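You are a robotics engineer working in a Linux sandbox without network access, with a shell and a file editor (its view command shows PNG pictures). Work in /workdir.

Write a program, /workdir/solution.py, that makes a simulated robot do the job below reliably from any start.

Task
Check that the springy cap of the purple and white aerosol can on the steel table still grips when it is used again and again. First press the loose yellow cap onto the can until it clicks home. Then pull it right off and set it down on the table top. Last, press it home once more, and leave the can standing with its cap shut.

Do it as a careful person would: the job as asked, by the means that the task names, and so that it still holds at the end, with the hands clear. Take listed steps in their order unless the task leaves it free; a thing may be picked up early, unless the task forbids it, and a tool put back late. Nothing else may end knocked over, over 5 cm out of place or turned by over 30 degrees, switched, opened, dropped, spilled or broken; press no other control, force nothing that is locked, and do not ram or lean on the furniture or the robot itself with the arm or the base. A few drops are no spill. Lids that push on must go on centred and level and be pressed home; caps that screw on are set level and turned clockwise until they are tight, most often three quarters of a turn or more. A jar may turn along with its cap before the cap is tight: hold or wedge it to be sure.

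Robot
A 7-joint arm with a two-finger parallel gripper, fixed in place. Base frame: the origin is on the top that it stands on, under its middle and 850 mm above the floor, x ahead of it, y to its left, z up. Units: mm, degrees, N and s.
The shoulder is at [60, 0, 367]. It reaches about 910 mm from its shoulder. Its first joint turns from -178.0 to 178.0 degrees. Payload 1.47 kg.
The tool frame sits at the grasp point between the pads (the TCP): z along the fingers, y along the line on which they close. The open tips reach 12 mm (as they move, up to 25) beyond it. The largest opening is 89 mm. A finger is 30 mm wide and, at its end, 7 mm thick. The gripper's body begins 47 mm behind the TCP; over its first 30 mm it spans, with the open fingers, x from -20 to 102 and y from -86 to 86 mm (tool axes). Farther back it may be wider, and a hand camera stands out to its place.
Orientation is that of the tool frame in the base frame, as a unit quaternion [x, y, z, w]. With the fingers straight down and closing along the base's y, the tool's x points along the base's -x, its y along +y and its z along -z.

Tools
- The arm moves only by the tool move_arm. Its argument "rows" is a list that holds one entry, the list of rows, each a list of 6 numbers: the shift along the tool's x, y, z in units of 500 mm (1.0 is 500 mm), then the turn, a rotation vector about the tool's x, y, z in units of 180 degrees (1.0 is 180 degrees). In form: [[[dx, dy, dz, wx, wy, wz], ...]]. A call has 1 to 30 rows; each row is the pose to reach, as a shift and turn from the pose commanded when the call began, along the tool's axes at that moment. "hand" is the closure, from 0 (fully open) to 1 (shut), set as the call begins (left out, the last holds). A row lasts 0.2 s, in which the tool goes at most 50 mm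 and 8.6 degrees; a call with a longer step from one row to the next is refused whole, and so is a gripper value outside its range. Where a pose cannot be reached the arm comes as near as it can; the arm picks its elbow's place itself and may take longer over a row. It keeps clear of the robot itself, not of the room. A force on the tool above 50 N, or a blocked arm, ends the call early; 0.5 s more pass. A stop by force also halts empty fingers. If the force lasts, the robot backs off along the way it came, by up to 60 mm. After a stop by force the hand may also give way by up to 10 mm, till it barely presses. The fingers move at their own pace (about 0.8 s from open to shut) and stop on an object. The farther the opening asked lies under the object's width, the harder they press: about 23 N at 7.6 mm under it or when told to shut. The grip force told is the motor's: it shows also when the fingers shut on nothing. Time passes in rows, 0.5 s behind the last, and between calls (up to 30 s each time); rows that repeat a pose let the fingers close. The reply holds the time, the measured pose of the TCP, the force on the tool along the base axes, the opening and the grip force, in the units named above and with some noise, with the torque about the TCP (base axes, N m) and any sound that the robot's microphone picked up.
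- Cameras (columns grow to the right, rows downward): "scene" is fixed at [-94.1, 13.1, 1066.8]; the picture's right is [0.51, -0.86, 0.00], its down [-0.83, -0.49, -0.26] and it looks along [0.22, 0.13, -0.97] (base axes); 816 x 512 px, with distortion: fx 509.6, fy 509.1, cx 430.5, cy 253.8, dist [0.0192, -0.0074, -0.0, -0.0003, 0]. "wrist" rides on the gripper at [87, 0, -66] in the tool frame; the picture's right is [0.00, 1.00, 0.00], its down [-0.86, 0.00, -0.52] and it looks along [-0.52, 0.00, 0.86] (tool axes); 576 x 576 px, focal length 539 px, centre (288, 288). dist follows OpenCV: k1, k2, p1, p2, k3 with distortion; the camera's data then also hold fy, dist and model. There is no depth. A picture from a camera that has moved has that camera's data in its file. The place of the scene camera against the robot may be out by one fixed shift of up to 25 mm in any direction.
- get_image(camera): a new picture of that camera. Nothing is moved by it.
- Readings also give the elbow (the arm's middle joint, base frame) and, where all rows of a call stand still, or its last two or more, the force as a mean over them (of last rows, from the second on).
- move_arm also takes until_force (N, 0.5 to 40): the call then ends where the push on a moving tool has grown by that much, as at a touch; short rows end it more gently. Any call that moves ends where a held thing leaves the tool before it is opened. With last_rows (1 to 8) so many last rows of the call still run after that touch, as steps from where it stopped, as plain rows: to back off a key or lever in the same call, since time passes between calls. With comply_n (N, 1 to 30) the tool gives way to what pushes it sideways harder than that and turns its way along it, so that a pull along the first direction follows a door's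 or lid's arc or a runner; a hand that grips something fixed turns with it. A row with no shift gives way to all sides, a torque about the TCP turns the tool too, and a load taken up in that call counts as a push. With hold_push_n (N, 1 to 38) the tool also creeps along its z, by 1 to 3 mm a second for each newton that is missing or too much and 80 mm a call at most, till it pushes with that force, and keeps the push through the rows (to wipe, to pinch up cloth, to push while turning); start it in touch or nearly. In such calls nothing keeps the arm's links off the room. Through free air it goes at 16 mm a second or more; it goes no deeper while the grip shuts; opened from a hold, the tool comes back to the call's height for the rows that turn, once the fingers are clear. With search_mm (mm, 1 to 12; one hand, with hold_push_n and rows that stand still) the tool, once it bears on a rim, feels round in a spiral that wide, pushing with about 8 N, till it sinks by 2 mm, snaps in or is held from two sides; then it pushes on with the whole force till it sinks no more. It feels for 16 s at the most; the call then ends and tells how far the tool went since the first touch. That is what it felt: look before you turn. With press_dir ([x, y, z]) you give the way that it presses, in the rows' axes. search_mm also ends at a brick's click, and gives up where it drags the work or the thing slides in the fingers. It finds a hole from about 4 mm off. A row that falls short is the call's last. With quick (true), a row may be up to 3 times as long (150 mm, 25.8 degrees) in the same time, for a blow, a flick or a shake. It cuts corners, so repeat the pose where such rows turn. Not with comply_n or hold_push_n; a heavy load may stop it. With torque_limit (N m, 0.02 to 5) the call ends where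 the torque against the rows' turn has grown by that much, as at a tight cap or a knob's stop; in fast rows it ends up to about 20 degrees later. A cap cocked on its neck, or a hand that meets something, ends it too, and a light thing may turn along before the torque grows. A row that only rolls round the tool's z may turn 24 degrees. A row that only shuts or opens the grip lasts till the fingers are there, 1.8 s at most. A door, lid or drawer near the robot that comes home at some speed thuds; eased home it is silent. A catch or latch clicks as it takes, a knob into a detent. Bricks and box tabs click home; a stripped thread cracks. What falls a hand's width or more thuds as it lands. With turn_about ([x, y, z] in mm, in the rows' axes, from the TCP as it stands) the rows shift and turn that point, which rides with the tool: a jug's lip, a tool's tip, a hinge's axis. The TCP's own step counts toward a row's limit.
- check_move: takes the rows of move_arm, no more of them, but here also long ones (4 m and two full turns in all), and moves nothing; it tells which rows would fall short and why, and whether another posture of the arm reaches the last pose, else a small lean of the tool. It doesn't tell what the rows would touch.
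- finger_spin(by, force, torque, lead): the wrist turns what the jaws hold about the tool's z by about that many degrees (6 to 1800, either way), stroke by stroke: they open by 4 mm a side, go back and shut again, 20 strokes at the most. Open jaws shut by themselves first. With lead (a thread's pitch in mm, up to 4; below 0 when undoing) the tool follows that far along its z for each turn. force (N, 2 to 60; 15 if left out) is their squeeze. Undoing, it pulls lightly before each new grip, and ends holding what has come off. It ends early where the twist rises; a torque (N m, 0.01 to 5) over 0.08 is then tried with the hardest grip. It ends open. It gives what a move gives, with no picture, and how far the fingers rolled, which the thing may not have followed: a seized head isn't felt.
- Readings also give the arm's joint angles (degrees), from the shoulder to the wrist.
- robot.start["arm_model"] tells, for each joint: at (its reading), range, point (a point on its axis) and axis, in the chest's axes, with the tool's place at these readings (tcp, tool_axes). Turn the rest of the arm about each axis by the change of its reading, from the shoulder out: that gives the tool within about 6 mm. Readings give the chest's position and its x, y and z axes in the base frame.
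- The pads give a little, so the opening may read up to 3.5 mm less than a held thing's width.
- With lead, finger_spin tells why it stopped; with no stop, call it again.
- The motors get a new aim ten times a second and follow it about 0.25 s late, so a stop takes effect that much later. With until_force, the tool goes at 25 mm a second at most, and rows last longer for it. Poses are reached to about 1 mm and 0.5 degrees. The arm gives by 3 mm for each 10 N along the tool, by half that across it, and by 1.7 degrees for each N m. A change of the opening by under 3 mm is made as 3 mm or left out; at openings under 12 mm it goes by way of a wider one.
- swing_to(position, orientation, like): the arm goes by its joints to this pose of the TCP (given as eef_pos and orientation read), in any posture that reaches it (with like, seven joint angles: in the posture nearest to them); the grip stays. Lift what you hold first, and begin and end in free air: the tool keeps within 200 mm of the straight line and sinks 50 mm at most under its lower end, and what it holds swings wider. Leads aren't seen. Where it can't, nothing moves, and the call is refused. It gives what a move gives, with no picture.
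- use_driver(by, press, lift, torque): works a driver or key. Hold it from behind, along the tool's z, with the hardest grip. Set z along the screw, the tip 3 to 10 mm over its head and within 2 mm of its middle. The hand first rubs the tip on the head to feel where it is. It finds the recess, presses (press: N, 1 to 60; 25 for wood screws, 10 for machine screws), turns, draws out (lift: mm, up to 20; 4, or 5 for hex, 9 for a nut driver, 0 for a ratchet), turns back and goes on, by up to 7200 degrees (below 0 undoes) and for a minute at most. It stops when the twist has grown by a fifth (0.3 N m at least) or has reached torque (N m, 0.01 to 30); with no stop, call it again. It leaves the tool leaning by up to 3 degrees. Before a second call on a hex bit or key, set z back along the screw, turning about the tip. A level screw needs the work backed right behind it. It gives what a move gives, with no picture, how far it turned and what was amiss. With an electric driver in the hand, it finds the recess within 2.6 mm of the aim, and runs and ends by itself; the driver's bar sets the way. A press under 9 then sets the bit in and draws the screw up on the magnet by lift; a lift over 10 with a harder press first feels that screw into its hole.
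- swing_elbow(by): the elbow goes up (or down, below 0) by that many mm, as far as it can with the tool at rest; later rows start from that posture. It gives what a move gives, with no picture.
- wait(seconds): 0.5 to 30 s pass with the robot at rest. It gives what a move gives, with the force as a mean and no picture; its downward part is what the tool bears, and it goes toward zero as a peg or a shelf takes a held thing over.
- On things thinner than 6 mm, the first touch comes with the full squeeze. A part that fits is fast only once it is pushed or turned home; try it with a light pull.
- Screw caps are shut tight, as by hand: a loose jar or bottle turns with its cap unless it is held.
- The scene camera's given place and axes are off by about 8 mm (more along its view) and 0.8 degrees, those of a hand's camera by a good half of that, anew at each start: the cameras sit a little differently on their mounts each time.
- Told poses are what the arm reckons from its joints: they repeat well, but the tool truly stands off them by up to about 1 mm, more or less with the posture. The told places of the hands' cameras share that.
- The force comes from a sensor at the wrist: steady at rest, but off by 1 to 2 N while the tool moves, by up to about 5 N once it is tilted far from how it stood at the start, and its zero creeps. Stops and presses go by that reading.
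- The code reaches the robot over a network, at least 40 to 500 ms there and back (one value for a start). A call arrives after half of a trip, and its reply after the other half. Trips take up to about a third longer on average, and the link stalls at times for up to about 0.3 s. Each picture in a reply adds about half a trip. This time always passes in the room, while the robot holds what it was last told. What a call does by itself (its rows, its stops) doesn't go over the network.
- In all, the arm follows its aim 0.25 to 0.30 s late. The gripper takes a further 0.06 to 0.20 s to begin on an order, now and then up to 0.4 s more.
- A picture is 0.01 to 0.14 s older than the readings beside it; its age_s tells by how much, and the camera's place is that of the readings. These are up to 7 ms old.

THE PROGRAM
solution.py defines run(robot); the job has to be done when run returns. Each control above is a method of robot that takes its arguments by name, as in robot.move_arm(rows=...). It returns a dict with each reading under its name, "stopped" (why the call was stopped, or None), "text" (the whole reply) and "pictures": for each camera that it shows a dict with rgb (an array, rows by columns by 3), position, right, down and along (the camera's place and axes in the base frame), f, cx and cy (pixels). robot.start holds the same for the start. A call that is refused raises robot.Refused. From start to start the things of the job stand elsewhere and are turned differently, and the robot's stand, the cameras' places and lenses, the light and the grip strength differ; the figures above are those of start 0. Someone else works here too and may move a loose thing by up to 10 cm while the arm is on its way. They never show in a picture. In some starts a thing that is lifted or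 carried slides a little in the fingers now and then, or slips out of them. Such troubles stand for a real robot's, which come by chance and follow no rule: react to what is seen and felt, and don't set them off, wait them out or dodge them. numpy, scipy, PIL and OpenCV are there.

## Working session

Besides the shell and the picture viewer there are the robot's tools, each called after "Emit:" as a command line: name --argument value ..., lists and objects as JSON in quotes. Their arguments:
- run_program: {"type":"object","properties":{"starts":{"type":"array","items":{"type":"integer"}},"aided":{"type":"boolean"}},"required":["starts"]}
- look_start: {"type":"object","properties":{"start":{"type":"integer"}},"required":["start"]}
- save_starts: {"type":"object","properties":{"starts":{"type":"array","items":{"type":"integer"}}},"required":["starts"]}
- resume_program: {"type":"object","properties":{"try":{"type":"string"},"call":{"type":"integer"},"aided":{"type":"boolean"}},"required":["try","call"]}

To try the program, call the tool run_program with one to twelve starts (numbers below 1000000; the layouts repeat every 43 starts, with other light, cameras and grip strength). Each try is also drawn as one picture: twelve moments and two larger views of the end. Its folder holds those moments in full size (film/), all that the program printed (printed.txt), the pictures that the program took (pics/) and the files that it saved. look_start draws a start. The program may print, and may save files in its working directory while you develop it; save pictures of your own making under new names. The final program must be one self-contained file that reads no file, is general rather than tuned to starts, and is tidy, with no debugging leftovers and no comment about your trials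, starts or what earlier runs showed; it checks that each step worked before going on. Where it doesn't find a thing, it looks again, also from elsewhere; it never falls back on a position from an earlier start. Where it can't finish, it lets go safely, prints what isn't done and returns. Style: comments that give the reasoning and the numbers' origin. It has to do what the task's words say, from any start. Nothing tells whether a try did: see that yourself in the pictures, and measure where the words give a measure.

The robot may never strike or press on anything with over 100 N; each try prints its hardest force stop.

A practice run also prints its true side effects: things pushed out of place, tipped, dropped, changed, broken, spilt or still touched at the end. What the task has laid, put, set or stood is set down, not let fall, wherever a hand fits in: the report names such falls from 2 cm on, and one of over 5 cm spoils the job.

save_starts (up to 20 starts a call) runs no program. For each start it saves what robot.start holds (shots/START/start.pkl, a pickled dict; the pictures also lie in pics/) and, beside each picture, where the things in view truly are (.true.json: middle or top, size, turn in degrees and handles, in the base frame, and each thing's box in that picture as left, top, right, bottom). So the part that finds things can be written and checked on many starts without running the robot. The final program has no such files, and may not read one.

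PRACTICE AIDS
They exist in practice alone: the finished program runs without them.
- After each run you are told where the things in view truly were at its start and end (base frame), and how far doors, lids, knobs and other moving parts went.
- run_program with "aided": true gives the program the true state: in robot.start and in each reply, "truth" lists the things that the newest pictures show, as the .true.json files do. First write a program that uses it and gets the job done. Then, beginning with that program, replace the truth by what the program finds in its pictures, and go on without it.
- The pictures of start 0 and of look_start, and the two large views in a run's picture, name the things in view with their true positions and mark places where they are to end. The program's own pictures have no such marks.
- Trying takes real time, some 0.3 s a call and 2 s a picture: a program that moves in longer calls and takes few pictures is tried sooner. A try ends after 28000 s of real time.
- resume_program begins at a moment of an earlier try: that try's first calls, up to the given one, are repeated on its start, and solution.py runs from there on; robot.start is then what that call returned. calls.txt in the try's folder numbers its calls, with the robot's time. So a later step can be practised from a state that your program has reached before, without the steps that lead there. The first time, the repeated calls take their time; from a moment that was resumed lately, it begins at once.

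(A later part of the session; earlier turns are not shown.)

```bash
cd /workdir; sed -n 1,420p dev/main.py
```

```text
"""Press the cap onto the aerosol can, pull it off, set it down, and press it home again.

The cap holds a little more than the can weighs, so a plain pull only lifts the can, and there is
no second hand to hold it. The can is therefore carried by its cap to the edge of the robot's
mounting plate and rests lightly against that edge while the cap is pulled: friction holds it back.
At the end the can is put back in its place.

Can and cap are found by colour and measured by fitting their outlines to the hand camera's
pictures. Every step is checked by sight, sound or force, and is repeated if it did not work.

Units are mm, degrees and N, in the base frame. An "azimuth" is an angle about the arm's first
axis. The hand's "yaw" is the way its camera stands out, and its "bearing" is yaw minus azimuth:
0 with the camera outward.
"""
from collections import namedtuple
from contextlib import suppress

import cv2
import numpy as np
from scipy.ndimage import map_coordinates
from scipy.optimize import least_squares
from scipy.spatial.transform import Rotation

UP = np.array([0.0, 0.0, 1.0])
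UPRIGHT = np.eye(3)
BEARINGS = range(-180, 181, 5)

# The can and its cap, as measured with the cameras and the wrist's force sensor.
RADIUS = 33.0               # of both
CAP_HEIGHT = 60.0
CAN_HEIGHT = 230.0          # up to the tip of the nozzle
SEAT = 200.0                # height of the cap's rim when it is shut
LABEL = (10.0, 152.0)       # the purple part of the can; the white collar follows up to 194
CAN_WEIGHT = 5.0
PRESS = 17.0                # the cap clicks home at about 12 N

# The robot. Its mounting plate is a slab that overhangs the table; these are its measured corners.
FIRST_AXIS = np.array([60.0, 0.0])
PLATE_LOW = np.array([-150.0, -129.0])
PLATE_HIGH = np.array([137.0, 212.0])
PLATE_UNDER = 68.0
PLATE_TOP = 100.0

# Radii from the first axis between which the hand has room.
NEAR = 150.0                # within it, the wrist has to stay farther out than the fingers
FAR = 340.0                 # beyond it, a wall or what hangs on it may be in the way

# How far the hand leans toward its camera's side.
LEAN = 12.0                 # as a rule: the camera then sees the can's body past a held cap
STEEP = 32.0                # near the first axis: puts the wrist 130 mm farther out
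TIPPED = -35.0              # turns a cap taken at LEAN by 47 degrees, to its balance on an edge: atan(33 / 30)

# Heights of the TCP.
GRIP = 33.0                 # over the cap's rim: the tips, up to 25 mm lower, stay clear of table and can
HOVER = 140.0               # over a loose cap, which is then in full view
PASS = 270.0                # the tips pass over the bare can
OVER_CAP = SEAT + 95        # the tips pass over the shut cap
OVER_CAN = SEAT + 105       # a held cap passes 40 mm over the nozzle
TRAVEL = 320.0              # the same for a cap that has slid far down in the fingers

# Openings of the gripper. The thin cap gives, so these lie well under its 66 mm.
OPEN = 89.0
LIGHT = 59.0                # about 7 N: carries the loose cap and leaves it nearly round
FIRM = 55.0                 # the full squeeze, once the can backs the cap's wall


class Failure(Exception):
    """A step could not be done."""


# ---------------------------------------------------------------------------------------- geometry

def wrap(angle):
    return (angle + 180) % 360 - 180


def heading(angle):
    return np.array([np.cos(np.radians(angle)), np.sin(np.radians(angle))])


def polar(place):
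    """Azimuth and radius of a place."""
    x, y = place[:2] - FIRST_AXIS
    return np.degrees(np.arctan2(y, x)), np.hypot(x, y)


def distance(a, b):
    """Distance as seen from above."""
    return np.linalg.norm(a[..., :2] - b[..., :2], axis=-1)


def at(place, height):
    return np.array([place[0], place[1], height])


def polyline(corners, count):
    return np.concatenate([np.linspace(a, b, count) for a, b in zip(corners, corners[1:])])


def grid_around(point, spread, step):
    steps = [np.arange(-half, half + 1, step) for half in spread]
    return point + np.stack(np.meshgrid(*steps), -1).reshape(-1, 3)


def hand_axes(yaw, lean=LEAN):
    """Orientation of the hand with its fingers down."""
    return Rotation.from_euler("ZXY", [yaw, 180, -lean], degrees=True)


def pose_at(azimuth, radius, height, bearing):
    return at(FIRST_AXIS + radius * heading(azimuth), height), hand_axes(azimuth + bearing)


def plate_gap(places):
    """Distance to the mounting plate as seen from above; negative inside its outline."""
    beyond = np.maximum(PLATE_LOW - places[..., :2], places[..., :2] - PLATE_HIGH)
    return np.linalg.norm(np.maximum(beyond, 0), axis=-1) + np.minimum(beyond.max(-1), 0)


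def clear_of_plate(place, margin=RADIUS + 18):
    """The nearest place that far from the plate; by default a cap and a finger beside it fit in."""
    away = plate_gap(place[:2] + 0.1 * np.eye(2)) - plate_gap(place[:2] - 0.1 * np.eye(2))
    return place[:2] + max(0, margin - plate_gap(place)) * away / np.linalg.norm(away)


# ---------------------------------------------------------------------------------------- planning

# Points on the hand in tool axes, after the gripper's given sizes: the front of its body, the open
# fingertips, and the side of the wrist (45 mm in radius) that faces away from the camera.
HAND = np.concatenate([
    polyline([(-20, -86, -47), (20, -86, -47), (102, -45, -47), (102, 45, -47),
              (20, 86, -47), (-20, 86, -47), (-20, -86, -47), (102, 0, -47)], 12),
    *(polyline([(-15, y, 15), (15, y, 15)], 3) for y in (-55, 55)),
    *(polyline([(x, y, -300), (x, y, -90)], 12) for x, y in 45 * heading(np.arange(90, 271, 45)).T)])


def ring_pose(azimuth, bearing):
    """A travelling pose. The table is cramped, so hand and camera keep within 320 mm of the first axis."""
    return pose_at(azimuth, 215 - 35 * heading(bearing)[0], TRAVEL, bearing)


def bearing_cost(tcp, bearing, can=None, lean=LEAN):
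    """How awkward this bearing is at this place. The weights rank the risks: a knock counts most."""
    axes = hand_axes(polar(tcp)[0] + bearing, lean)
    hand = axes.apply(HAND) + tcp
    gap = np.maximum(plate_gap(hand), hand[:, 2] - PLATE_TOP).min()
    if can is not None and distance(can, tcp) > RADIUS:
        to_can = np.maximum(distance(hand, can) - RADIUS, hand[:, 2] - CAN_HEIGHT).min()
        if to_can < 0:
            return np.inf
        gap = min(gap, to_can)
    # The elbow folds only so far: the wrist, 247 mm behind the TCP in the arm's model, has to stay
    # 200 mm from the first axis, and 245 mm when the hand is down at the table.
    cramped = (245 if tcp[2] < 150 else 200) - polar(tcp + axes.apply([0, 0, -247]))[1]
    overreach = distance(hand, FIRST_AXIS).max() - 320
    return (40 * max(0, 3 - gap) + 8 * max(0, 25 - gap) + 3 * max(0, cramped) + max(0, overreach)
            + 0.15 * abs(bearing))


def shunned(bearing, failed):
    """Extra cost near bearings that did not work, enough to outweigh any mild awkwardness."""
    return sum(300 for other in failed if abs(wrap(bearing - other)) < 35)


def best_bearings(cost):
    """Up to four clearly different bearings that are not much worse than the best one, which leads."""
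    costs = {bearing: cost(bearing) for bearing in BEARINGS}
    ranked = []
    for bearing in sorted(costs, key=costs.get):
        if costs[bearing] < min(costs.values()) + 120 and all(abs(bearing - other) >= 20 for other in ranked):
            ranked.append(bearing)
    return ranked[:4]


def resting_places(cap, can):
    """Places to set the cap down: on the arc from where it stood to the can, as both are on the table.

    A radius of 190 mm or more is within easy reach, and up to 30 mm short of FAR the hand has room.
    """
    azimuth, radius = polar(cap)
    return [clear_of_plate(FIRST_AXIS + np.clip(radius, 190, FAR - 30) * heading(each))
            for each in np.linspace(azimuth, polar(can)[0], 6)]


def route_between(corners, first, last):
    """Stations (place, bearing) about 25 mm apart. The hand turns late, once it is well drawn in."""
    lengths = np.cumsum(np.r_[0, distance(corners[1:], corners[:-1]) + 0.01])
    count = int(max(lengths[-1] / 25, abs(last - first) / 8)) + 2
    return [(np.array([np.interp(t * lengths[-1], lengths, part) for part in corners.T]),
             first + (last - first) * t * t) for t in np.linspace(0, 1, count)]


def routes_to_plate(can, first, rests):
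    """Routes for the can to 7 mm before an edge of the plate, best first, each with that edge's normal.

    The can comes straight in to a radius of 240 mm before it goes round, away from the things at
    the wall. At the edge a pad has to face the plate: pushed the other way, the can would swing
    between the pads.
    """
    azimuth, radius = polar(can)
    via = FIRST_AXIS + min(radius, 240) * heading(azimuth)
    options = []
    for side, along in ((0, 1), (90, 0), (-90, 0)):
        normal = heading(side)
        for slide in np.linspace(PLATE_LOW[along] + 12, PLATE_HIGH[along] - 12, 20):
            spot = np.clip(1000 * normal, PLATE_LOW, PLATE_HIGH) + (RADIUS + 7) * normal
            spot[along] = slide
            grazing = RADIUS + 5 - plate_gap(np.linspace(via, spot, 30)[3:]).min()
            cramped = 155 - polar(spot)[1]
            # The hand needs 110 mm between the can and a resting place, preferably the cap's own.
            crowding = min(6 * rank + max(0, 110 - distance(spot, rest)) for rank, rest in enumerate(rests))
            cost = distance(via, spot) + 20 * max(0, grazing) + 20 * max(0, cramped) + 5 * crowding
            for turn in (-105, -90, -75, 75, 90, 105):
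                last = wrap(side + turn - polar(spot)[0])
                awkward = bearing_cost(at(spot, SEAT + GRIP), last) + 0.2 * abs(last - first) + abs(abs(turn) - 90)
                options.append((cost + awkward, spot, last, normal))
    for _, spot, last, normal in sorted(options, key=lambda option: option[0])[:60]:
        yield route_between(np.array([can, via, spot]), first, last), normal


# ------------------------------------------------------------------------------------------ seeing

class Shape(namedtuple("Shape", "name radius low high solid")):
    """A solid cylinder, or just a band round one, between two heights over its foot."""

    def outline(self, eye, count, frame):
        """Its outline from `eye`, as four runs of points: bottom, one side, top, the other side.

        Places count from the foot, and the rows of `frame` are the shape's axes. An end shows its
        near arc, or its far arc where the eye looks onto the end face of a solid.
        """
        eye = eye @ np.linalg.inv(frame)
        facing = np.arctan2(eye[..., 1], eye[..., 0])[..., None]
        away = np.maximum(np.hypot(eye[..., 0], eye[..., 1]), self.radius + 1)
        half = np.arccos(self.radius / away)[..., None]
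        t = (np.arange(count) + 0.5) / count
        bottom = 2 * t * (half - np.pi * (self.solid & (eye[..., 2:] < self.low))) - half
        top = 2 * t * (np.pi * (self.solid & (eye[..., 2:] > self.high)) - half) + half
        turn = facing[..., None] + np.stack([bottom, half + 0 * t, top, 0 * t - half], -2)
        z = self.low + (self.high - self.low) * np.stack([0 * t, t, 0 * t + 1, 1 - t])
        return np.stack([self.radius * np.cos(turn), self.radius * np.sin(turn), z + 0 * turn], -1) @ frame


CAN = Shape("can", RADIUS, *LABEL, False)
COLLAR = Shape("collar", RADIUS, LABEL[1], 194.0, False)
CAP = Shape("cap", RADIUS - 0.3, 0.0, CAP_HEIGHT, True)             # its rounded edges look a trifle smaller
SKIRT = Shape("skirt", CAP.radius, 0.0, CAP_HEIGHT - 1.5, False)    # the wall of a cap whose top is in the hand


class Fit(namedtuple("Fit", "foot axis support")):
    """Where a shape is, and what share of each run of its outline the picture bears out."""

    @property
    def middle(self):
        return self.foot + CAP_HEIGHT / 2 * self.axis

    @property
    def lying(self):
        return abs(self.axis[2]) < 0.95     # over 18 degrees off the vertical

    @property
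    def upright(self):
        return self.axis[2] >= 0.95

    @property
    def yaw(self):
        return np.degrees(np.arctan2(self.axis[1], self.axis[0]))


class Picture:
    """One camera picture, and the means to find the can and the cap in it."""

    def __init__(self, data):
        self.eye = np.array(data["position"], float)
        self.axes = np.array([data["right"], data["down"], data["along"]], float)
        self.focal = np.array([data["f"], data.get("fy", data["f"])], float)
        self.centre = np.array([data["cx"], data["cy"]], float)
        self.dist = data.get("dist", (0, 0, 0, 0, 0))
        rgb = np.asarray(data["rgb"], np.float32)
        self.size = np.array(rgb.shape[1::-1])
        # Steel, walls and robot are grey, so the well-lit pale pixels give the colour cast away.
        top = rgb.max(2)
        grey = rgb[(top - rgb.min(2) < 0.25 * top) & (top > 50) & (top < 245)]
        if len(grey) > 1000:
            rgb = rgb / np.median(grey / grey.mean(1, keepdims=True), axis=0)
        red, green, blue = self.colours = cv2.split(cv2.GaussianBlur(rgb, (0, 0), 0.8))
        # The excess of green is positive for yellow, negative for purple, and nil for grey and wood.
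        excess = 2 * green - red - blue
        self.tint = {CAP: excess, SKIRT: excess, CAN: -excess, COLLAR: red + green - 2 * blue}
        # As a share of the brightness it holds in shade too (the 30 tames the grain in the dark).
        # The masks are half on at 7 % and 11 %; the second terms rule out green and red.
        total = red + green + blue + 30
        self.mask = {CAP: np.clip(np.minimum(excess, red - blue) / total / 0.07 - 0.5, 0, 1),
                     CAN: np.clip(np.minimum(-excess, 4 * (blue - green)) / total / 0.11 - 0.5, 0, 1)}

    def pixels(self, points):
        seen = (points - self.eye) @ self.axes.T
        xy = np.clip(seen[..., :2] / np.maximum(seen[..., 2:], 1), -1.5, 1.5)   # the lens model folds back beyond
        r2 = (xy ** 2).sum(-1, keepdims=True)
        k1, k2, _, _, k3 = self.dist
        return xy * (1 + r2 * (k1 + r2 * (k2 + r2 * k3))) * self.focal + self.centre

    def inside(self, pixels):
        return ((pixels > 1) & (pixels < self.size - 2)).all(-1)

    def behind_plate(self, points):
        """Which points the overhanging plate hides; their edges are not to be expected."""
        sight = points - self.eye
        shares = [np.clip((level - self.eye[2]) / np.minimum(sight[..., 2:], -1), 0, 1)
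                  for level in (PLATE_UNDER, PLATE_TOP)]
        crossing = np.any([plate_gap(self.eye + share * sight) < 0 for share in shares], 0)
        return crossing & (points[..., 2] < PLATE_UNDER)

    @staticmethod
    def sample(image, pixels):
        flat = map_coordinates(image, [pixels[..., 1].ravel(), pixels[..., 0].ravel()], order=1)
        return flat.reshape(pixels.shape[:-1])

    def contour(self, points):
        """An outline's pixels, its outward normals, and the scale there in pixels per mm."""
        pixels = self.pixels(points)
        along = np.gradient(pixels, axis=-2)
        normals = along[..., ::-1] * [-1, 1] / (np.linalg.norm(along, axis=-1, keepdims=True) + 1e-9)
        scale = self.focal[0] / np.linalg.norm(points - self.eye, axis=-1, keepdims=True)
        return pixels, normals, scale

    def best_match(self, shape, feet, frame=UPRIGHT):
        """The foot whose outline best has the colour inside and none outside, and its score up to 1."""
        points = shape.outline(self.eye - feet, 10, frame) + feet[:, None, None]
        pixels, normals, scale = self.contour(points)
        inner, middle, outer = (pixels + normals * scale * mm for mm in (-4, -1.5, 4))
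        mask = self.mask[shape]
        gain = np.maximum(self.sample(mask, inner), self.sample(mask, middle)) - self.sample(mask, outer)
        # The steel mirrors a thing below its foot, so the bottom run counts least and the top most.
        # Dividing by 24 at least, of 40 in all, keeps an outline that is barely in view from winning.
        in_view = self.inside(inner) & self.inside(outer) & ~self.behind_plate(points)
        weight = in_view * np.array([[0.5], [1], [1.5], [1]])
        scores = (gain * weight).sum((1, 2)) / np.maximum(weight.sum((1, 2)), 24)
        return feet[scores.argmax()], scores.max()

    def search(self, shape):
        """The best match anywhere near the robot. A cap may also be on the plate or partly under it."""
        feet = grid_around(at(FIRST_AXIS, 0), (520, 520, 0), 4.0)
        feet = feet[distance(feet, FIRST_AXIS) < 520]
        gap = plate_gap(feet)
        feet = np.r_[feet[gap > -20], feet[gap < 0] + PLATE_TOP * UP] if shape is CAP else feet[gap > 0]
        # Only places whose axis touches the colour are worth scoring.
        near = cv2.dilate(np.uint8(self.mask[shape] > 0.5), np.ones((15, 15)))
        axis = np.outer(np.linspace(shape.low, shape.high, 6), UP)
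        feet = feet[self.sample(near, self.pixels(feet[:, None] + axis)).any(1)]
        return self.best_match(shape, feet) if len(feet) else (None, 0.0)

    def edges(self, shape, points, reach, close):
        """Edge pixels within `reach` mm across an outline, its normals, and which edges are real."""
        pixels, normals, scale = self.contour(points)
        offsets = np.maximum(reach * scale, 3) * np.linspace(-1, 1, 41)
        probes = pixels[..., None, :] + normals[..., None, :] * offsets[..., None]

        def slope(image):
            return np.gradient(self.sample(image, probes), axis=-1) / np.gradient(offsets, axis=-1)

        # The tint tells the right edge from others, but it fades toward a cylinder's sides. Once
        # the outline is close, the sides therefore go by the change of all three colours.
        strength = -slope(self.tint[shape])
        if close:
            strength[1::2] = np.linalg.norm([slope(colour)[1::2] for colour in self.colours], axis=0)
        # The centroid of the peak's crest places the edge to a fraction of a pixel.
        peak = strength.max(-1, keepdims=True)
        best = np.take_along_axis(offsets, strength.argmax(-1)[..., None], -1)
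        crest = np.maximum(strength - 0.6 * peak, 0) * (abs(offsets - best) < 2.5) + 1e-9
        found = pixels + normals * (crest * offsets).sum(-1, keepdims=True) / crest.sum(-1, keepdims=True)
        # A real edge about halves the tint and stands out of the grain: by 20 levels, or by 10 for
        # a cap that may lie in the plate's shade, or by 10 levels a pixel at the sides.
        inner, outer = (self.sample(self.tint[shape], found + normals * px) for px in (-3, 3))
        good = (inner > (10 if shape is CAP else 20)) & (outer < 0.55 * inner)
        if close:
            good[1::2] = peak[1::2, :, 0] > 10
        return found, normals, good & self.inside(probes).all(-1) & ~self.behind_plate(points)

    def fit(self, shape, foot, doubts, frame=UPRIGHT):
        """Refine a guess on the picture's edges, in ever narrower passes; None with too few edges.

        `doubts` says how far the guess may be out in height (mm) and in its two tilts (degrees).
        For a thing on the table these are the camera's own errors, about 4 mm and half a degree.
        """
        pose = np.array([*foot, 0.0, 0.0])
        guess, doubt = pose.copy(), np.array([30, 30, *doubts])

        def tilt(values):
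            return Rotation.from_rotvec(values[3:] @ frame[:2], degrees=True)

        def misses(values):
            points = tilt(values).apply(own[good]) + values[:3]
            return ((self.pixels(points) - found[good]) * normals[good]).sum(1)

        def misfit(values):     # Cauchy's loss, so that print, glints and fingers do not pull
            off = misses(values) / (0.5 * reach)
            return np.r_[np.sign(off) * np.sqrt(np.log1p(off ** 2)) * 0.25 * reach, (values - guess) / doubt]

        for reach in (8, 5, 3, 1.5, 1):
            turn, runs = tilt(pose), []
            for part in (CAN, COLLAR) if shape is CAN else (shape,):
                own = part.outline(turn.inv().apply(self.eye - pose[:3]), 30, frame)
                runs.append((own, *self.edges(part, own @ turn.as_matrix().T + pose[:3], reach, reach < 8)))
            own, found, normals, good = map(np.concatenate, zip(*runs))
            if good.sum() < 20:
                return None
            pose = least_squares(misfit, pose, max_nfev=30).x
        # An edge within about a pixel bears a point out; a hidden point speaks neither for nor against.
        hits = good.copy()
        hits[good] = abs(misses(pose)) < 1.2
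        hidden = self.behind_plate(own @ tilt(pose).as_matrix().T + pose[:3])
        return Fit(pose[:3], tilt(pose).apply(frame[2]), (hits + 0.4 * hidden).mean(1))

    def standing_can(self, guess=None):
        """The can, if it is seen standing on the table."""
        foot, score = self.search(CAN)
        feet = [] if guess is None else [at(guess, 0)]
        if score > 0.15:
            # Its mirror image blurs the distance, so fits also begin nearer and farther, by twice their reach.
```

```bash
cd /workdir; sed -n 420,800p dev/main.py
```

```text
            # Its mirror image blurs the distance, so fits also begin nearer and farther, by twice their reach.
            away = at(foot - self.eye, 0) / max(distance(foot, self.eye), 1)
            feet += [foot + shift * away for shift in (0, 16, -16)]
        fits = [self.fit(CAN, each, (4, 0.5, 0.5)) for each in feet]
        best = max((fit for fit in fits if fit and abs(fit.foot[2]) < 22),
                   key=lambda fit: fit.support.sum(), default=None)
        # The label's top edge fixes the height, so it must show, as must a third of the 8 runs in all.
        return best if best and best.support[2] > 0.3 and best.support.sum() > 2.8 else None

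    def cap_near(self, rim, spread, part=CAP, frame=UPRIGHT, doubts=(20, 4, 4)):
        """A cap off the table, with the middle of its rim within `spread` of `rim`."""
        foot, score = self.best_match(CAP, grid_around(rim, spread, 3.0), frame)
        return self.fit(part, foot, doubts, frame) if score > 0.3 else None

    def cap_on(self, can):
        """The cap, if it is on this can, shut or not, with over half of its outline to be seen."""
        seat = can.foot + SEAT * can.axis
        cap = self.cap_near(seat, (6, 6, 12))
        return cap if cap and cap.support.sum() > 2.2 and np.linalg.norm(cap.foot - seat) < 20 else None

    def tipped_caps(self, foot, tilt):
        """Fits of a cap near `foot` that lies on its side (tilt 90) or leans on something."""
        middle = foot + heading(tilt) @ [CAP_HEIGHT / 2, RADIUS] * UP
        lying, matches = tilt == 90, []
        for yaw in np.linspace(0, 180 if lying else 360, 12, endpoint=False):
            frame = Rotation.from_euler("yz", [tilt, yaw], degrees=True).as_matrix().T
            feet = grid_around(middle - CAP_HEIGHT / 2 * frame[2], (40, 40, 0), 4.0)
            matches.append((*self.best_match(CAP, feet, frame), frame))
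        fits = [self.fit(CAP, guess, (4, 20, 0.5 if lying else 20), frame)
                for guess, _, frame in sorted(matches, key=lambda match: -match[1])[:2]]
        # A leaning cap has one more freedom, so it takes more than half of the outline to prove it.
        return [fit for fit in fits
                if fit and fit.support.sum() > (2 if lying else 2.6) and abs(fit.middle[2] - middle[2]) < 22]

    def loose_cap(self):
        """The loose cap: standing, which is preferred in doubt, or else lying or leaning after a fall."""
        foot, score = self.search(CAP)
        if score < 0.2:
            return None
        fit = self.fit(CAP, foot, (4, 0.5, 0.5))
        standing = [fit] if fit and fit.support[2] > 0.5 and abs(fit.foot[2] - foot[2]) < 22 else []
        fits = standing + self.tipped_caps(foot, 90) or self.tipped_caps(foot, 40)
        return max(fits, key=lambda fit: fit.support.sum() + 0.5 * (not fit.lying), default=None)

    def by_its_ends(self, cap):
        """The fit with its axis from the open end to the closed one.

        The closed end is evenly lit; inside the open end it is darker by far than on the rim.
        """
        toward = cap.axis * np.sign(cap.axis @ (self.eye - cap.middle))
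        rays = heading(np.arange(0, 360, 15)).T @ np.linalg.svd(toward[None])[2][1:]
        radii = np.array([20, 23, 26, 29.5, 30.5, 31.5, 32.5])[:, None, None]     # three inside, four on the rim
        pixels = self.pixels(cap.middle + CAP_HEIGHT / 2 * toward + radii * rays)
        light = self.sample(self.colours[1], pixels)[:, self.inside(pixels).all(0)]
        hollow = light.size and np.median(light[:3].mean(0) / light[3:].max(0)) < 0.75
        axis = -toward if hollow else toward
        return Fit(cap.middle - CAP_HEIGHT / 2 * axis, axis, cap.support)


# ------------------------------------------------------------------------------------------ moving

class Arm:
    """Moves in base coordinates, and keeps track of what is held and what has been heard.

    A mast stands behind the robot, and the elbow meets it with the first joint near -44 degrees.
    The arm thus works on one side of it or the other: "right" is with that joint under -92.
    """

    def __init__(self, robot):
        self.robot = robot
        self.state = robot.start
        self.model = robot.start["arm_model"]
        self.chest = np.array(robot.start["chest position"], float)
        self.opening = OPEN
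        self.holding = False
        self.sounds = ""

    @property
    def position(self):
        return np.array(self.state["eef_pos"], float)

    @property
    def axes(self):
        return Rotation.from_quat(self.state["orientation"])

    @property
    def joints(self):
        return self.state["joint angles"]

    @property
    def force(self):
        return np.array(self.state.get("mean force", self.state["force"]), float)

    @property
    def yaw(self):
        x, y, _ = self.axes.apply([0, 1, 0])
        return np.degrees(np.arctan2(x, -y))

    @property
    def bearing(self):
        """Near half a turn, the last joint, which turns against the bearing, tells its sign."""
        bearing = wrap(self.yaw - polar(self.position)[0])
        if abs(bearing) > 120 and bearing * self.joints[6] > 0:
            bearing -= 360 * np.sign(bearing)
        return bearing

    @property
    def faces_right(self):
        return self.joints[0] < -44

    @property
    def cap_shut(self):
        """The cap snaps as it goes home and pops as it comes off; the later sound counts."""
        return self.sounds.rfind("snap") > self.sounds.rfind("pop")

    def listen(self, reply):
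        self.sounds += reply.get("text", "").partition("heard")[2].partition("\n")[0]
        return reply

    def look(self, camera="wrist"):
        return Picture(self.listen(self.robot.get_image(camera=camera))["pictures"][camera])

    def command(self, control, **arguments):
        """Run a control and return why it stopped. A grip gone slack closes by 4 mm to feel for the cap."""
        self.state = self.listen(control(**arguments))
        stopped = self.state["stopped"] or ""
        if self.holding and self.state["grasp_force"] < 1:
            self.grip(max(self.opening - 4, 45))
        return stopped

    def closure(self, opening):
        """The `hand` argument for this opening, which is noted as the one asked."""
        self.opening = opening
        return 1 - opening / OPEN

    def grip(self, opening):
        """Four still rows give the fingers their 0.8 s. Never quite shut, they press only on a thing."""
        self.holding = False
        self.command(self.robot.move_arm, rows=[[[0] * 6] * 4], hand=self.closure(opening))
        self.holding = opening < OPEN and self.state["grasp_force"] > 1

    def rows(self, poses):
        """Poses as the robot's rows, in units of 500 mm and 180 degrees."""
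        back, rows = self.axes.inv(), [[0] * 6]
        for place, axes in poses:
            turn = (back * axes).as_rotvec() / np.pi
            if np.linalg.norm(turn - rows[-1][3:]) > 1.2:       # past half a turn the vector flips: undo that
                turn *= 1 - 2 / np.linalg.norm(turn)
            rows.append(np.r_[back.apply(place - self.position) / 500, turn].tolist())
        return [rows[1:]]

    def miss(self, pose):
        """How far the hand is from a pose; a degree counts 2 mm, as it does for the camera."""
        return np.linalg.norm(pose[0] - self.position) + 2 * np.degrees((pose[1].inv() * self.axes).magnitude())

    def follow(self, poses, step=40.0, settle=0, **options):
        """Go through the poses in straight lines, and tell whether the last one was reached.

        Rows stay under the limits of 50 mm and 8.6 degrees. `settle` repeats the last row, which
        brings the arm to rest and makes the force reading a mean.
        """
        path, (here, facing) = [], (self.position, self.axes)
        for place, axes in poses:
            turn = (facing.inv() * axes).as_rotvec(degrees=True)
            count = int(max(np.linalg.norm(place - here) / step, np.linalg.norm(turn) / 7.5)) + 1
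            path += [(here + t * (place - here), facing * Rotation.from_rotvec(t * turn, degrees=True))
                     for t in np.arange(1, count + 1) / count]
            here, facing = place, axes
        hitches = 0
        while path:
            part, path = path[:24], path[24:]
            rows = self.rows(part + part[-1:] * (0 if path else settle))
            stopped = self.command(self.robot.move_arm, rows=rows, **options)
            options.pop("hand", None)
            # Two stops are no reason to give up: the elbow came too near the robot's own body, or
            # the cap was reported lost but is still in the fingers.
            if hitches < 4 and ("robot's body" in stopped or "left the tool" in stopped and self.holding):
                hitches += 1
                if "robot's body" in stopped:
                    self.command(self.robot.swing_elbow, by=-15)
                path = part[np.argmin([self.miss(pose) for pose in part]):] + path
            elif stopped or self.miss(part[-1]) > 12:
                return False
        return True

    def move(self, position, axes=None, **options):
        return self.follow([(position, self.axes if axes is None else axes)], **options)

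    def reaches(self, poses):
        return "fall short" not in self.listen(self.robot.check_move(rows=self.rows(poses)))["text"]

    def posture(self, pose, guess, first_range):
        """Joint angles for a pose by the arm's model, with the upper arm twisted as little as may be."""
        model = self.model
        joints = list(zip(model["at"], np.array(model["point"]), np.array(model["axis"])))

        def misfit(angles):
            tcp, axes = np.array(model["tcp"]), Rotation.from_matrix(np.transpose(model["tool_axes"]))
            for angle, (rest, point, axis) in zip(angles[::-1], joints[::-1]):
                turn = Rotation.from_rotvec(axis * (angle - rest), degrees=True)
                tcp, axes = turn.apply(tcp - point) + point, turn * axes
            askew = (axes.inv() * pose[1]).as_rotvec(degrees=True)
            return np.r_[tcp + self.chest - pose[0], 3 * askew, 0.05 * angles[2]]

        # 20 degrees short of each limit leave room for the rows that follow; the elbow can spare only 10.
        low, high = np.transpose(model["range"]) + [[20], [-20]]
        low[0], high[0] = first_range
        high[3] += 10
        found = least_squares(misfit, np.clip(guess, low + 1, high - 1), bounds=(low, high), xtol=1e-4)
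        return found.x if np.linalg.norm(found.fun) < 15 else None

    def swing(self, pose, bearing, right):
        """Go to a pose by the joints, on one side of the mast, and farther from it if that is refused."""
        folded = [polar(pose[0])[0], -40, 0, 130, 0, 100, -bearing]     # elbow up and behind, fingers down
        for margin in (0, 10, 20):
            like = self.posture(pose, folded, (-155, -92 - margin) if right else (-8 + margin, 155))
            if like is None:
                break
            with suppress(self.robot.Refused):
                for _ in range(3):
                    stopped = self.command(self.robot.swing_to, position=pose[0].tolist(),
                                           orientation=pose[1].as_quat().tolist(), like=like.tolist())
                    if not ("left the tool" in stopped and self.holding):
                        break
                return not stopped and self.miss(pose) < 12
        return False

    def back_off(self):
        """A hand far out with its camera outward retreats 60 mm, lest the camera sweep along a wall."""
        if abs(self.bearing) < 80 and polar(self.position)[1] > 350:
            self.move(self.position - at(60 * heading(self.yaw), 0), step=15)

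    def draw_in(self):
        """Rise to travelling height and come in to the ring, where the hand can swing freely."""
        poses = [(at(self.position, max(self.position[2], TRAVEL)), self.axes)]
        ring = ring_pose(polar(self.position)[0], self.bearing)
        if polar(self.position)[1] > polar(ring[0])[1] + 25:
            poses.append(ring)
        if self.miss(poses[-1]) > 10:
            self.follow(poses)

    def swing_round(self, azimuth, bearing, right):
        """Go to this pose on the ring. Fails also where the cap is lost on the way."""
        held = self.holding
        self.draw_in()
        if self.joints[1] > 0:
            # The elbow has come up from the table the other way round the shoulder. No swing leads
            # out of that posture, but rows work in it.
            now = polar(self.position)[0], self.bearing
            ring = [ring_pose(*each) for each in np.linspace(now, (azimuth, bearing), 10)]
            return self.reaches(ring) and self.follow(ring)
        if right != self.faces_right:
            # With the hand high and close in, the upper arm is upright enough to pass the mast, and
            # the whole arm stays within 230 mm of the first axis.
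            for side, height in ((not right, 480), (not right, 695), (right, 695), (right, 480)):
                if not self.swing(pose_at(-102 if side else 0, 125, height, 0), 0, side):
                    return False
        return self.holding == held and self.swing(ring_pose(azimuth, bearing), bearing, right)

    def sides(self, azimuth):
        """The sides of the mast from which the twisted arm reaches this azimuth, the present one first."""
        return [right for right in (self.faces_right, not self.faces_right)
                if (azimuth < -48 if right else azimuth > -112)]

    def go_over(self, tcp, hover, bearings, lean=LEAN, offset=0):
        """Hover over `tcp` with the first of the bearings at which the arm can also get down to it.

        The hand stops `offset` mm to its camera's side. Far out it feels its way, and a touch rules
        that bearing out. Fails also where the cap is lost on the way.
        """
        held, (azimuth, radius) = self.holding, polar(tcp)
        care = {"until_force": 10} if radius > FAR else {}
        choices = [(side, bearing) for side in self.sides(azimuth) for bearing in bearings]
        if bearings and distance(self.position, tcp) < 60 and abs(bearings[0] - self.bearing) < 25:
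            choices.insert(0, (None, bearings[0]))      # nearly there: no swing is needed
        for side, bearing in choices:
            if side is None or self.swing_round(azimuth, bearing, side):
                yaw = azimuth + bearing
                height = max(hover, self.position[2] if side is None else TRAVEL)
                over = at(tcp[:2] + offset * heading(yaw), height)
                way = [(at(self.position, height), self.axes), (over, hand_axes(yaw))]
                # The lean comes on the way down, or at once where the offset makes room for it.
                down = [(over + t * (tcp - over), hand_axes(yaw, LEAN + min(t + offset / 45, 1) * (lean - LEAN)))
                        for t in (1 / 3, 2 / 3, 1)]
                if self.reaches(way + down) and self.follow(way + [(at(over, hover), hand_axes(yaw))], **care):
                    return True
            if self.holding != held:
                break
        return False


# ----------------------------------------------------------------------------------------- the job

class Job:
    """The steps of the job, and what has been seen so far."""

    def __init__(self, robot):
        self.arm = Arm(robot)
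        self.can = None             # where the can was last seen or put
        self.cap = None             # the cap's last fit while it was not in the hand
        self.rests = []             # places to set the cap down
        self.route = []             # the can's way from its own place to the plate
        self.normal = None          # of the plate's edge at the end of that route
        self.can_bearing = None     # the route's bearing at the station that the can has reached
        self.empty_force = 0.0      # the upward force reading while the hand bears nothing

    # Finding things

    def note(self):
        """Look with the hand camera, remember what it shows, and return the fits by shape."""
        picture = self.arm.look()
        can, cap = picture.standing_can(self.can), None
        if can:
            self.can = can.foot[:2]
        if not self.arm.holding:
            cap = can and picture.cap_on(can) or picture.loose_cap()
            if cap:
                cap = self.cap = picture.by_its_ends(cap)
        return {CAN: can, CAP: cap}

    def find(self, shape):
        """Look from one place after another until the hand camera sees the can or the cap.

        The scene camera is coarse and the arm hides much from it, so it only says where to look.
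        When it has nothing new to say, the hand goes round the table, half a picture at a time.
        """
        arm, aims = self.arm, []
        known = self.can if shape is CAN else self.cap and self.cap.middle
        last = polar(arm.position if known is None else known)[0]
        sweep = sorted(range(-120, 111, 23), key=lambda aim: abs(aim - last))
        if known is not None:
            sweep.insert(0, last)

        def seen_from(azimuth, bearing):
            return any(arm.swing_round(azimuth, bearing, right) for right in arm.sides(azimuth)) and self.note()[shape]

        while sweep and len(aims) < 16:
            hint, score = arm.look("scene").search(shape)
            fresh = score > 0.1 and all(abs(polar(hint)[0] - aim) > 6 for aim in aims)
            aims.append(polar(hint)[0] if fresh else sweep.pop(0))
            # The camera looks back past the fingers, so the hand stands 38 degrees beyond its aim,
            # away from the mast. A held cap blocks that view and leaves only the nearer ground.
            side = -1 if aims[-1] > 60 or arm.faces_right else 1
            if seen_from(aims[-1] + side * (10 if arm.holding else 38), 90 * side):
                return
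        # Looking inward shows what is under the plate's overhang.
        if not any(seen_from(aim, 0) for aim in (last, last - 40, last + 40)):
            raise Failure(f"the {shape.name} cannot be found")

    def look_for(self, shape):
        if not self.note()[shape]:
            self.find(shape)

    def survey(self):
        self.arm.back_off()
        self.find(CAN)
        if self.cap is None:
            self.find(CAP)

    def go_over_can(self, hover, failed=()):
        """Hover over the can, at the route's bearing once there is one, and not at those that failed."""
        arm, tcp = self.arm, at(self.can, SEAT + GRIP)
        usual, weight = (arm.bearing, 0.05) if self.can_bearing is None else (self.can_bearing, 1)
        bearings = best_bearings(
            lambda bearing: bearing_cost(tcp, bearing) + weight * abs(bearing - usual) + shunned(bearing, failed))
        # 15 mm to the camera's side, a held cap leaves more of the can in view.
        held = arm.holding
        if not arm.go_over(tcp, hover, bearings, offset=15 * held) and held == arm.holding:
            raise Failure("the arm cannot get over the can")

    # The loose cap

    def cap_approach(self, cap, tcp, blocked):
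        """The lean and the bearings for taking the cap.

        The camera should point outward near the arm's foot, and inward far out, which turns the
        hand's flat side to the wall. A lying cap is taken square on, and best with the camera toward
        its closed end, which tipping then turns up. Next best is the open end; taken by both ends
        it can only be moved.
        """
        azimuth, radius = polar(cap.middle)
```

```bash
cd /workdir; sed -n 800,1194p dev/main.py
```

```text
        azimuth, radius = polar(cap.middle)

        def cost(lean, bearing):
            quarters = wrap(azimuth + bearing - cap.yaw) / 90
            awkward = (0, 130, 100)[abs(round(quarters))] + 1200 * (quarters - round(quarters)) ** 2
            awry = radius < NEAR and abs(bearing) > 40 or radius > FAR and abs(bearing) < 140
            # After a steep grip an upright cap has to be taken a second time; any other has to anyway.
            steep = (200 if cap.upright else 30) * (lean == STEEP)
            return (bearing_cost(tcp, bearing, self.can, lean) + awkward * cap.lying + 250 * awry + steep
                    + 0.05 * abs(bearing - self.arm.bearing) + shunned(bearing, blocked))

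        # From a radius of 250 mm on, the wrist is far enough out at the usual lean.
        leans = [STEEP] if radius < NEAR else [LEAN, STEEP] if radius < 250 else [LEAN]
        lean = min(leans, key=lambda lean: min(cost(lean, bearing) for bearing in BEARINGS))
        return lean, best_bearings(lambda bearing: cost(lean, bearing))

    def take_cap(self, cap, floor, lean, offset):
        """From over the cap, go down, grip it and lift it. Tell whether the fingers got down to it."""
        arm, axes = self.arm, hand_axes(self.arm.yaw, lean)
        by_ends = cap.lying and round((arm.yaw - cap.yaw) / 90) % 2
        # A lying cap is gripped 6 mm toward its rim, where the wall gives, and 6 mm higher, which
        # keeps the tips off the table when it is tipped. In other attitudes the pads take its top part.
        middle = cap.middle - 6 * cap.axis * (not by_ends)
        rise = 0 if cap.upright else 6 if abs(cap.axis[2]) < 0.3 and not by_ends else 18
        tcp = at(middle if floor else clear_of_plate(middle, 26), floor + GRIP + rise)
        if not arm.move(at(tcp[:2] + 0.6 * offset * heading(arm.yaw), floor + 95), axes, until_force=8, settle=2):
            return False
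        free = arm.force
        # In motion the force reads up to 2 N off; at rest 2 N more mean that a finger is on something.
        if not arm.move(tcp, axes, until_force=8, settle=2) or arm.force[2] - free[2] >= 2:
            return False
        arm.grip(FIRM if by_ends else LIGHT)        # end to end it measures only 60 mm
        clear = tcp if floor else tcp + at(clear_of_plate(middle) - middle[:2], 0)      # out from under the plate
        if arm.follow([(clear + 2 * UP, arm.axes), (clear + 45 * UP, arm.axes)], step=20) and arm.holding:
            self.rests = self.rests or resting_places(clear, self.can)
        else:
            self.let_go()
        return True

    def grasp_cap(self):
        """Pick the cap up however it lies; return how it lay and how far the hand leaned."""
        arm, blocked = self.arm, []
        for _ in range(8):
            if arm.opening < OPEN:
                arm.grip(OPEN)
            aim = self.cap
            floor = max(level for level in (0, PLATE_TOP, SEAT) if level < aim.middle[2])   # table, plate or can
            hover = min(floor + HOVER, OVER_CAP)
            # Where room is short the hand comes in aslant, from 45 mm to the free side. Under the overhang
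            # it grips off centre, with its fingers' middle 26 mm from the plate: half their width and 11.
            tcp = at(aim.middle if floor else clear_of_plate(aim.middle, 26), floor + GRIP)
            lean, bearings = self.cap_approach(aim, tcp, blocked)
            far = polar(tcp)[1] > FAR
            offset = 45 if far or lean == STEEP else 0
            if not arm.go_over(tcp, max(hover, PASS), bearings, lean, offset):
                blocked += bearings
                continue
            if not arm.move(at(arm.position, hover), until_force=10):
                blocked.append(arm.bearing)
                continue
            # The close look decides. A cap that has moved since it was last seen is approached anew.
            cap = self.note()[CAP]
            if not cap:
                self.find(CAN)
            elif np.linalg.norm(cap.middle - aim.middle) > 25 or abs(cap.axis @ aim.axis) < 0.95:
                continue
            else:
                entry = arm.position
                if not self.take_cap(cap, floor, lean, offset):
                    blocked.append(arm.bearing)
                if far:
                    arm.move(entry, step=20)        # only the way it came down is known to be free
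                if arm.holding:
                    return cap, lean
            self.find(CAP)
        raise Failure("the cap could not be picked up")

    def pick_cap(self):
        """End with the cap upright in the hand. One that has fallen over is tipped up a quarter at a time."""
        for _ in range(20):
            cap, lean = self.grasp_cap()
            if cap.upright and lean == LEAN:
                return
            self.set_down_cap(lean if cap.upright else TIPPED)
        raise Failure("the cap could not be stood upright")

    def held_cap(self, picture):
        """The cap in the hand, if its rim shows. It may have slid by up to 45 mm or swung between the pads."""
        arm = self.arm
        frame = Rotation.from_euler("z", -arm.yaw, degrees=True).as_matrix()
        # A cap squeezed by more than the pads' own give of 3 mm is oval.
        if arm.state["grip_width"] < 2 * RADIUS - 3:
            frame[1] *= arm.state["grip_width"] / (2 * RADIUS)
        rim = arm.position - (GRIP + 12) * UP
        held = arm.holding and picture.cap_near(rim, (15, 15, 30), SKIRT, frame, (20, 0.7, 4))
        return held if held and held.support[0] > 0.4 else None

    def free_rests(self, lean):
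        """Resting places 100 mm or more from the can, with their bearings, best first.

        A hand that leans otherwise than usual may need a place 105 mm from the plate, for its body.
        """
        places = self.rests + [clear_of_plate(place, 105) for place in self.rests if lean != LEAN]
        room = min(100, max(distance(place, self.can) for place in places))
        choices = []
        for place in places:
            def cost(bearing):
                return (sum(bearing_cost(at(place, GRIP), bearing, self.can, each) for each in {lean, LEAN})
                        + 0.1 * abs(bearing - self.arm.bearing) + 2 * distance(place, places[0]))

            bearings = best_bearings(cost)
            if bearings and distance(place, self.can) >= room:
                choices.append((cost(bearings[0]), place, bearings))
        return [choice[1:] for choice in sorted(choices, key=lambda choice: choice[0])]

    def lower_cap(self, rest, bearings, lean):
        """Lower the cap at this place till it is felt to touch; tell whether that was at the table's height."""
        arm, tcp = self.arm, at(rest, GRIP)
        if not arm.go_over(tcp, PASS, bearings, lean):
            return False
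        self.cap = Fit(at(rest, 0), UP, None)
        # A look tells how low the cap hangs; a tipped one reaches about 20 mm lower than an upright one.
        held = lean == LEAN and self.held_cap(arm.look())
        tcp = at(tcp, 0) + arm.position - held.foot if held else tcp + 20 * UP
        if arm.holding and arm.move(tcp + 35 * UP, hand_axes(arm.yaw, lean), step=25, until_force=10):
            arm.move(at(tcp, 20), step=5, until_force=4)
        return arm.holding and arm.position[2] < tcp[2] + 25

    def set_down_cap(self, lean=LEAN):
        """Put the cap on the table and let go; tell whether it was set down and is seen standing."""
        arm = self.arm
        placed = any(arm.holding and self.lower_cap(*choice, lean) for choice in self.free_rests(lean))
        if arm.holding and not placed:
            raise Failure("there is no room to set the cap down")
        if placed and lean == TIPPED:
            # Rolling on over its edge takes the cap past its balance, so that it settles on its next face.
            arm.move(arm.position - at(22 * heading(arm.yaw), 12), step=3, until_force=8)
        arm.grip(OPEN)
        back = arm.position + 30 * UP + arm.axes.apply([0, 0, -15])
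        arm.follow([(back, arm.axes), (at(arm.position, max(HOVER, back[2])), hand_axes(arm.yaw))], step=20)
        self.look_for(CAP)
        return placed and self.cap.upright

    def put_cap_on_table(self):
        """Set the cap down by hand. One that slips out on the way does not count and is fetched."""
        for _ in range(8):
            if not self.arm.holding:
                self.pick_cap()
            if self.set_down_cap():
                return
        raise Failure("the cap could not be set down")

    # Pressing the cap on

    def line_up(self):
        """Bring the held cap level and centred over the can; return the way left to its seat, or None.

        Cap and can are measured in the same picture, so the camera's own errors cancel.
        """
        arm = self.arm
        free = arm.force
        for _ in range(8):
            picture = arm.look()
            held, can = self.held_cap(picture), picture.standing_can(self.can)
            if arm.holding and (not can or distance(can.foot, arm.position) > 50):      # the can has been moved
                self.find(CAN)
                self.go_over_can(OVER_CAN)
                free = arm.force
                continue
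            if not held or np.linalg.norm(arm.force - free) > 3:        # lost, or touching too early
                return None
            self.can = can.foot[:2]
            seat = can.foot + SEAT * can.axis
            gap, off = held.foot[2] - seat[2], distance(held.foot, seat)
            askew = np.cross(held.axis, can.axis)
            if gap > 40 and np.linalg.norm(askew) > np.radians(4):
                # Still clear of the nozzle, the hand turns the cap level, unless that takes the wrist
                # out toward a wall: the cap is then set down and taken afresh.
                turn = Rotation.from_rotvec(askew)
                wrist = seat + (turn * arm.axes).apply([0, 0, -150])
                if polar(wrist)[1] > max(330, polar(seat)[1] - 20):
                    return None
                arm.move(at(seat, held.foot[2]) + turn.apply(arm.position - held.foot), turn * arm.axes, step=10)
            elif gap < 25 and off < 1.2:
                # The cap finds its seat from 1.5 mm off. What is left is as much noise as error: half is made up.
                return at(0.5 * (seat - held.foot), -gap)
            else:
                # Centre first, then sink to 18 mm over the seat, where the can's dome is still free.
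                over = arm.position + at(seat - held.foot, 0) * (1 if gap > 25 or off > 2 else 0.7)
                down = over + (18 - gap) * UP * (off < 35)
                arm.follow([(over, arm.axes), (down, arm.axes)], step=15, settle=1)
        return None

    def press_cap(self):
        """Fetch the cap, press it on until it is heard to click, and let go."""
        arm, failed = self.arm, []
        for _ in range(8):
            if not arm.holding:
                self.pick_cap()
            self.go_over_can(OVER_CAN, failed)
            way = self.line_up()
            if arm.holding:
                failed.append(arm.bearing)      # if this attempt fails, the next looks from another side
            if way is not None:
                # Aiming 12 mm too deep allows for the arm's give, 5 mm at this force, and for the pads'.
                over = arm.position + at(way, 0)
                arm.follow([(over, arm.axes), (over + (way[2] - 12) * UP, arm.axes)],
                           step=2, until_force=PRESS, hand=arm.closure(FIRM))
                if arm.cap_shut:
                    self.release()
                    return
                arm.move(at(arm.position, TRAVEL), step=20, hand=arm.closure(LIGHT))
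            elif arm.holding:
                self.set_down_cap()
            if not arm.holding and arm.opening < OPEN:      # it has slipped out
                self.release()
                self.look_for(CAP)
        raise Failure("the cap did not click home")

    def release(self):
        """Open the hand over the can and rise, straight up until the tips are past the cap."""
        arm = self.arm
        arm.grip(OPEN)
        arm.follow([(at(arm.position, max(arm.position[2], SEAT + 70)), arm.axes),
                    (at(arm.position, OVER_CAP), hand_axes(arm.yaw))], step=20)

    # The can with its cap on

    def over_shut_can(self):
        """Hover over the can, see that it stands with its cap down on it, and return the cap's seat."""
        for _ in range(4):
            picture = self.arm.look()
            can = picture.standing_can(self.can)
            cap = can and picture.cap_on(can)
            seat = can and can.foot + SEAT * can.axis
            if cap and np.linalg.norm(cap.foot - seat) < 9:     # the two fits agree to a few mm
                self.can = can.foot[:2]
                if distance(seat, self.arm.position) < 30:
                    return seat
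            else:
                self.find(CAN)
            self.go_over_can(OVER_CAP)
        raise Failure("the can is not seen standing with its cap shut")

    def grip_can(self, seat):
        """Grip the shut cap firmly; tell whether it is held."""
        arm, axes = self.arm, hand_axes(self.arm.yaw)
        arm.move(at(seat, OVER_CAP), axes)
        if arm.move(at(seat, SEAT + GRIP), axes, until_force=8, settle=3):
            self.empty_force = arm.force[2]
            arm.grip(FIRM)
        return arm.holding

    def bears_can(self):
        """Whether the can still hangs in the hand. Its known weight also serves to follow the sensor's creep."""
        load = self.empty_force - self.arm.force[2]
        if abs(load - CAN_WEIGHT) < 1.2:
            self.empty_force -= 0.5 * (load - CAN_WEIGHT)
        return self.arm.holding and load > 0.6 * CAN_WEIGHT and self.arm.cap_shut

    def lift_can(self):
        """Raise the can by just 10 mm, so that it stays upright if it comes loose, and off the plate's edge."""
        arm = self.arm
        clear = at(clear_of_plate(arm.position, RADIUS + 10), arm.position[2])
        arm.follow([(clear + 2 * UP, arm.axes), (clear + 10 * UP, arm.axes)], step=2.2, settle=2)

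    def carry_can(self, route):
        """Follow a route from its nearest station on, slowly, and check the load at each one.

        The hand keeps its twist against the route's bearings, so the can comes back turned as it was.
        """
        arm = self.arm
        height, twist = arm.position[2], arm.bearing - self.can_bearing
        nearest = np.argmin([distance(place, arm.position) + abs(bearing - self.can_bearing)
                             for place, bearing in route])
        for place, bearing in route[nearest:]:
            axes = hand_axes(polar(place)[0] + bearing + twist)
            if not self.bears_can() or not arm.move(at(place, height), axes, step=13):
                return False
            self.can, self.can_bearing = arm.position[:2], bearing
        return self.bears_can()

    def stand_can(self, force=PRESS):
        """Lower a held can onto the table. The full force also reseats a cap that has eased up."""
        if self.arm.holding and self.arm.cap_shut:
            self.arm.move(self.arm.position - 40 * UP, step=2, until_force=force)

    def plan_route(self):
        """Choose the best route that the arm can follow, and 15 mm beyond, toward the plate."""
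        arm = self.arm
        self.can_bearing = arm.bearing
        for route, normal in routes_to_plate(clear_of_plate(arm.position, RADIUS + 10), arm.bearing, self.rests):
            poses = [(at(place, SEAT + GRIP), hand_axes(polar(place)[0] + bearing)) for place, bearing in route[::-2]]
            if arm.reaches(poses[::-1] + [(poses[0][0] - at(15 * normal, 0), poses[0][1])]):
                self.route, self.normal = route, normal
                return
        raise Failure("the can cannot be brought to the mounting plate")

    def pull_along_plate(self):
        """Pull upward with the can against the plate's edge, 2.5 mm closer each time, until it stays behind.

        A push of 1 to 3 N gives friction enough, so the strokes end at 5 N. They begin just over
        the table and are only 13 mm long: the freed can then settles upright.
        """
        arm, inward = self.arm, -at(self.normal, 0)
        self.stand_can(4)
        origin, axes = arm.position + 4 * UP, hand_axes(arm.yaw)
        arm.move(origin, axes, step=2.2, settle=3)
        free = arm.force
        for depth in np.arange(5, 26, 2.5):
            low = origin + depth * inward
            high = low + 13 * UP
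            if not arm.follow([(low, axes), (high, axes)], step=2.8, settle=2) or not self.bears_can():
                return
            push = (free - arm.force) @ inward
            # The way down is 6 mm off the edge, where nothing pushes the cap back on.
            if not arm.follow([(high - 6 * inward, axes), (low - 6 * inward, axes)], step=5) or not self.bears_can():
                return
            if push > 5:
                break
        arm.move(origin, axes, step=4)

    def pull_cap(self):
        """Pull the cap until it is heard to pop, lift it clear, and see that the can has stayed standing.

        Whenever the can slides down in the fingers, it is stood where it is and gripped anew.
        """
        arm = self.arm
        for _ in range(15):
            if self.grip_can(self.over_shut_can()):
                if not self.route:
                    self.plan_route()
                self.lift_can()
                if self.carry_can(self.route):
                    self.pull_along_plate()
                self.stand_can()
            if not arm.cap_shut:
                arm.move(at(arm.position, OVER_CAN), step=10, hand=arm.closure(LIGHT))
                self.look_for(CAN)
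                return
            self.release()
        raise Failure("the cap did not come off")

    def return_can(self):
        """Carry the can back until it is seen in its place, with the cap pressed on again if it came off."""
        arm, (home, bearing) = self.arm, self.route[0]
        for _ in range(15):
            if not arm.cap_shut:
                self.press_cap()
            seat = self.over_shut_can()
            # Half of the 5 cm and 30 degrees that a thing may be out of place.
            if arm.cap_shut and distance(self.can, home) < 25 and abs(self.can_bearing - bearing) < 15:
                return
            if self.grip_can(seat):
                self.lift_can()
                self.carry_can(self.route[::-1])
                self.stand_can()
            if arm.cap_shut:
                self.release()
        raise Failure("the can is not back in its place with its cap shut")

    # Stopping safely

    def let_go(self):
        """Lower what is held until it touches, and open the hand."""
        if self.arm.holding:
            self.arm.move(at(self.arm.position, 10), step=5, until_force=6)
        self.arm.grip(OPEN)

    def give_up(self):
        """Empty the hand. A cap held high up goes to a resting place rather than straight down."""
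        with suppress(Failure, self.arm.robot.Refused):
            if self.arm.holding and self.rests and self.arm.position[2] > SEAT + 80:
                self.set_down_cap()
        self.let_go()


def run(robot):
    job = Job(robot)
    steps = [("find the can and its cap", job.survey),
             ("press the cap home", job.press_cap),
             ("pull the cap off", job.pull_cap),
             ("set the cap down", job.put_cap_on_table),
             ("press the cap home again", job.press_cap),
             ("leave the can shut in its place", job.return_can)]
    for number, (_, step) in enumerate(steps):
        try:
            step()
        except (Failure, robot.Refused) as reason:
            print(f"Not done: {'; '.join(name for name, _ in steps[number:])} ({reason}).")
            job.give_up()
            break
    else:
        print("Done: the cap clicked home, came off, was set down and clicked home again.")
    job.arm.draw_in()
```

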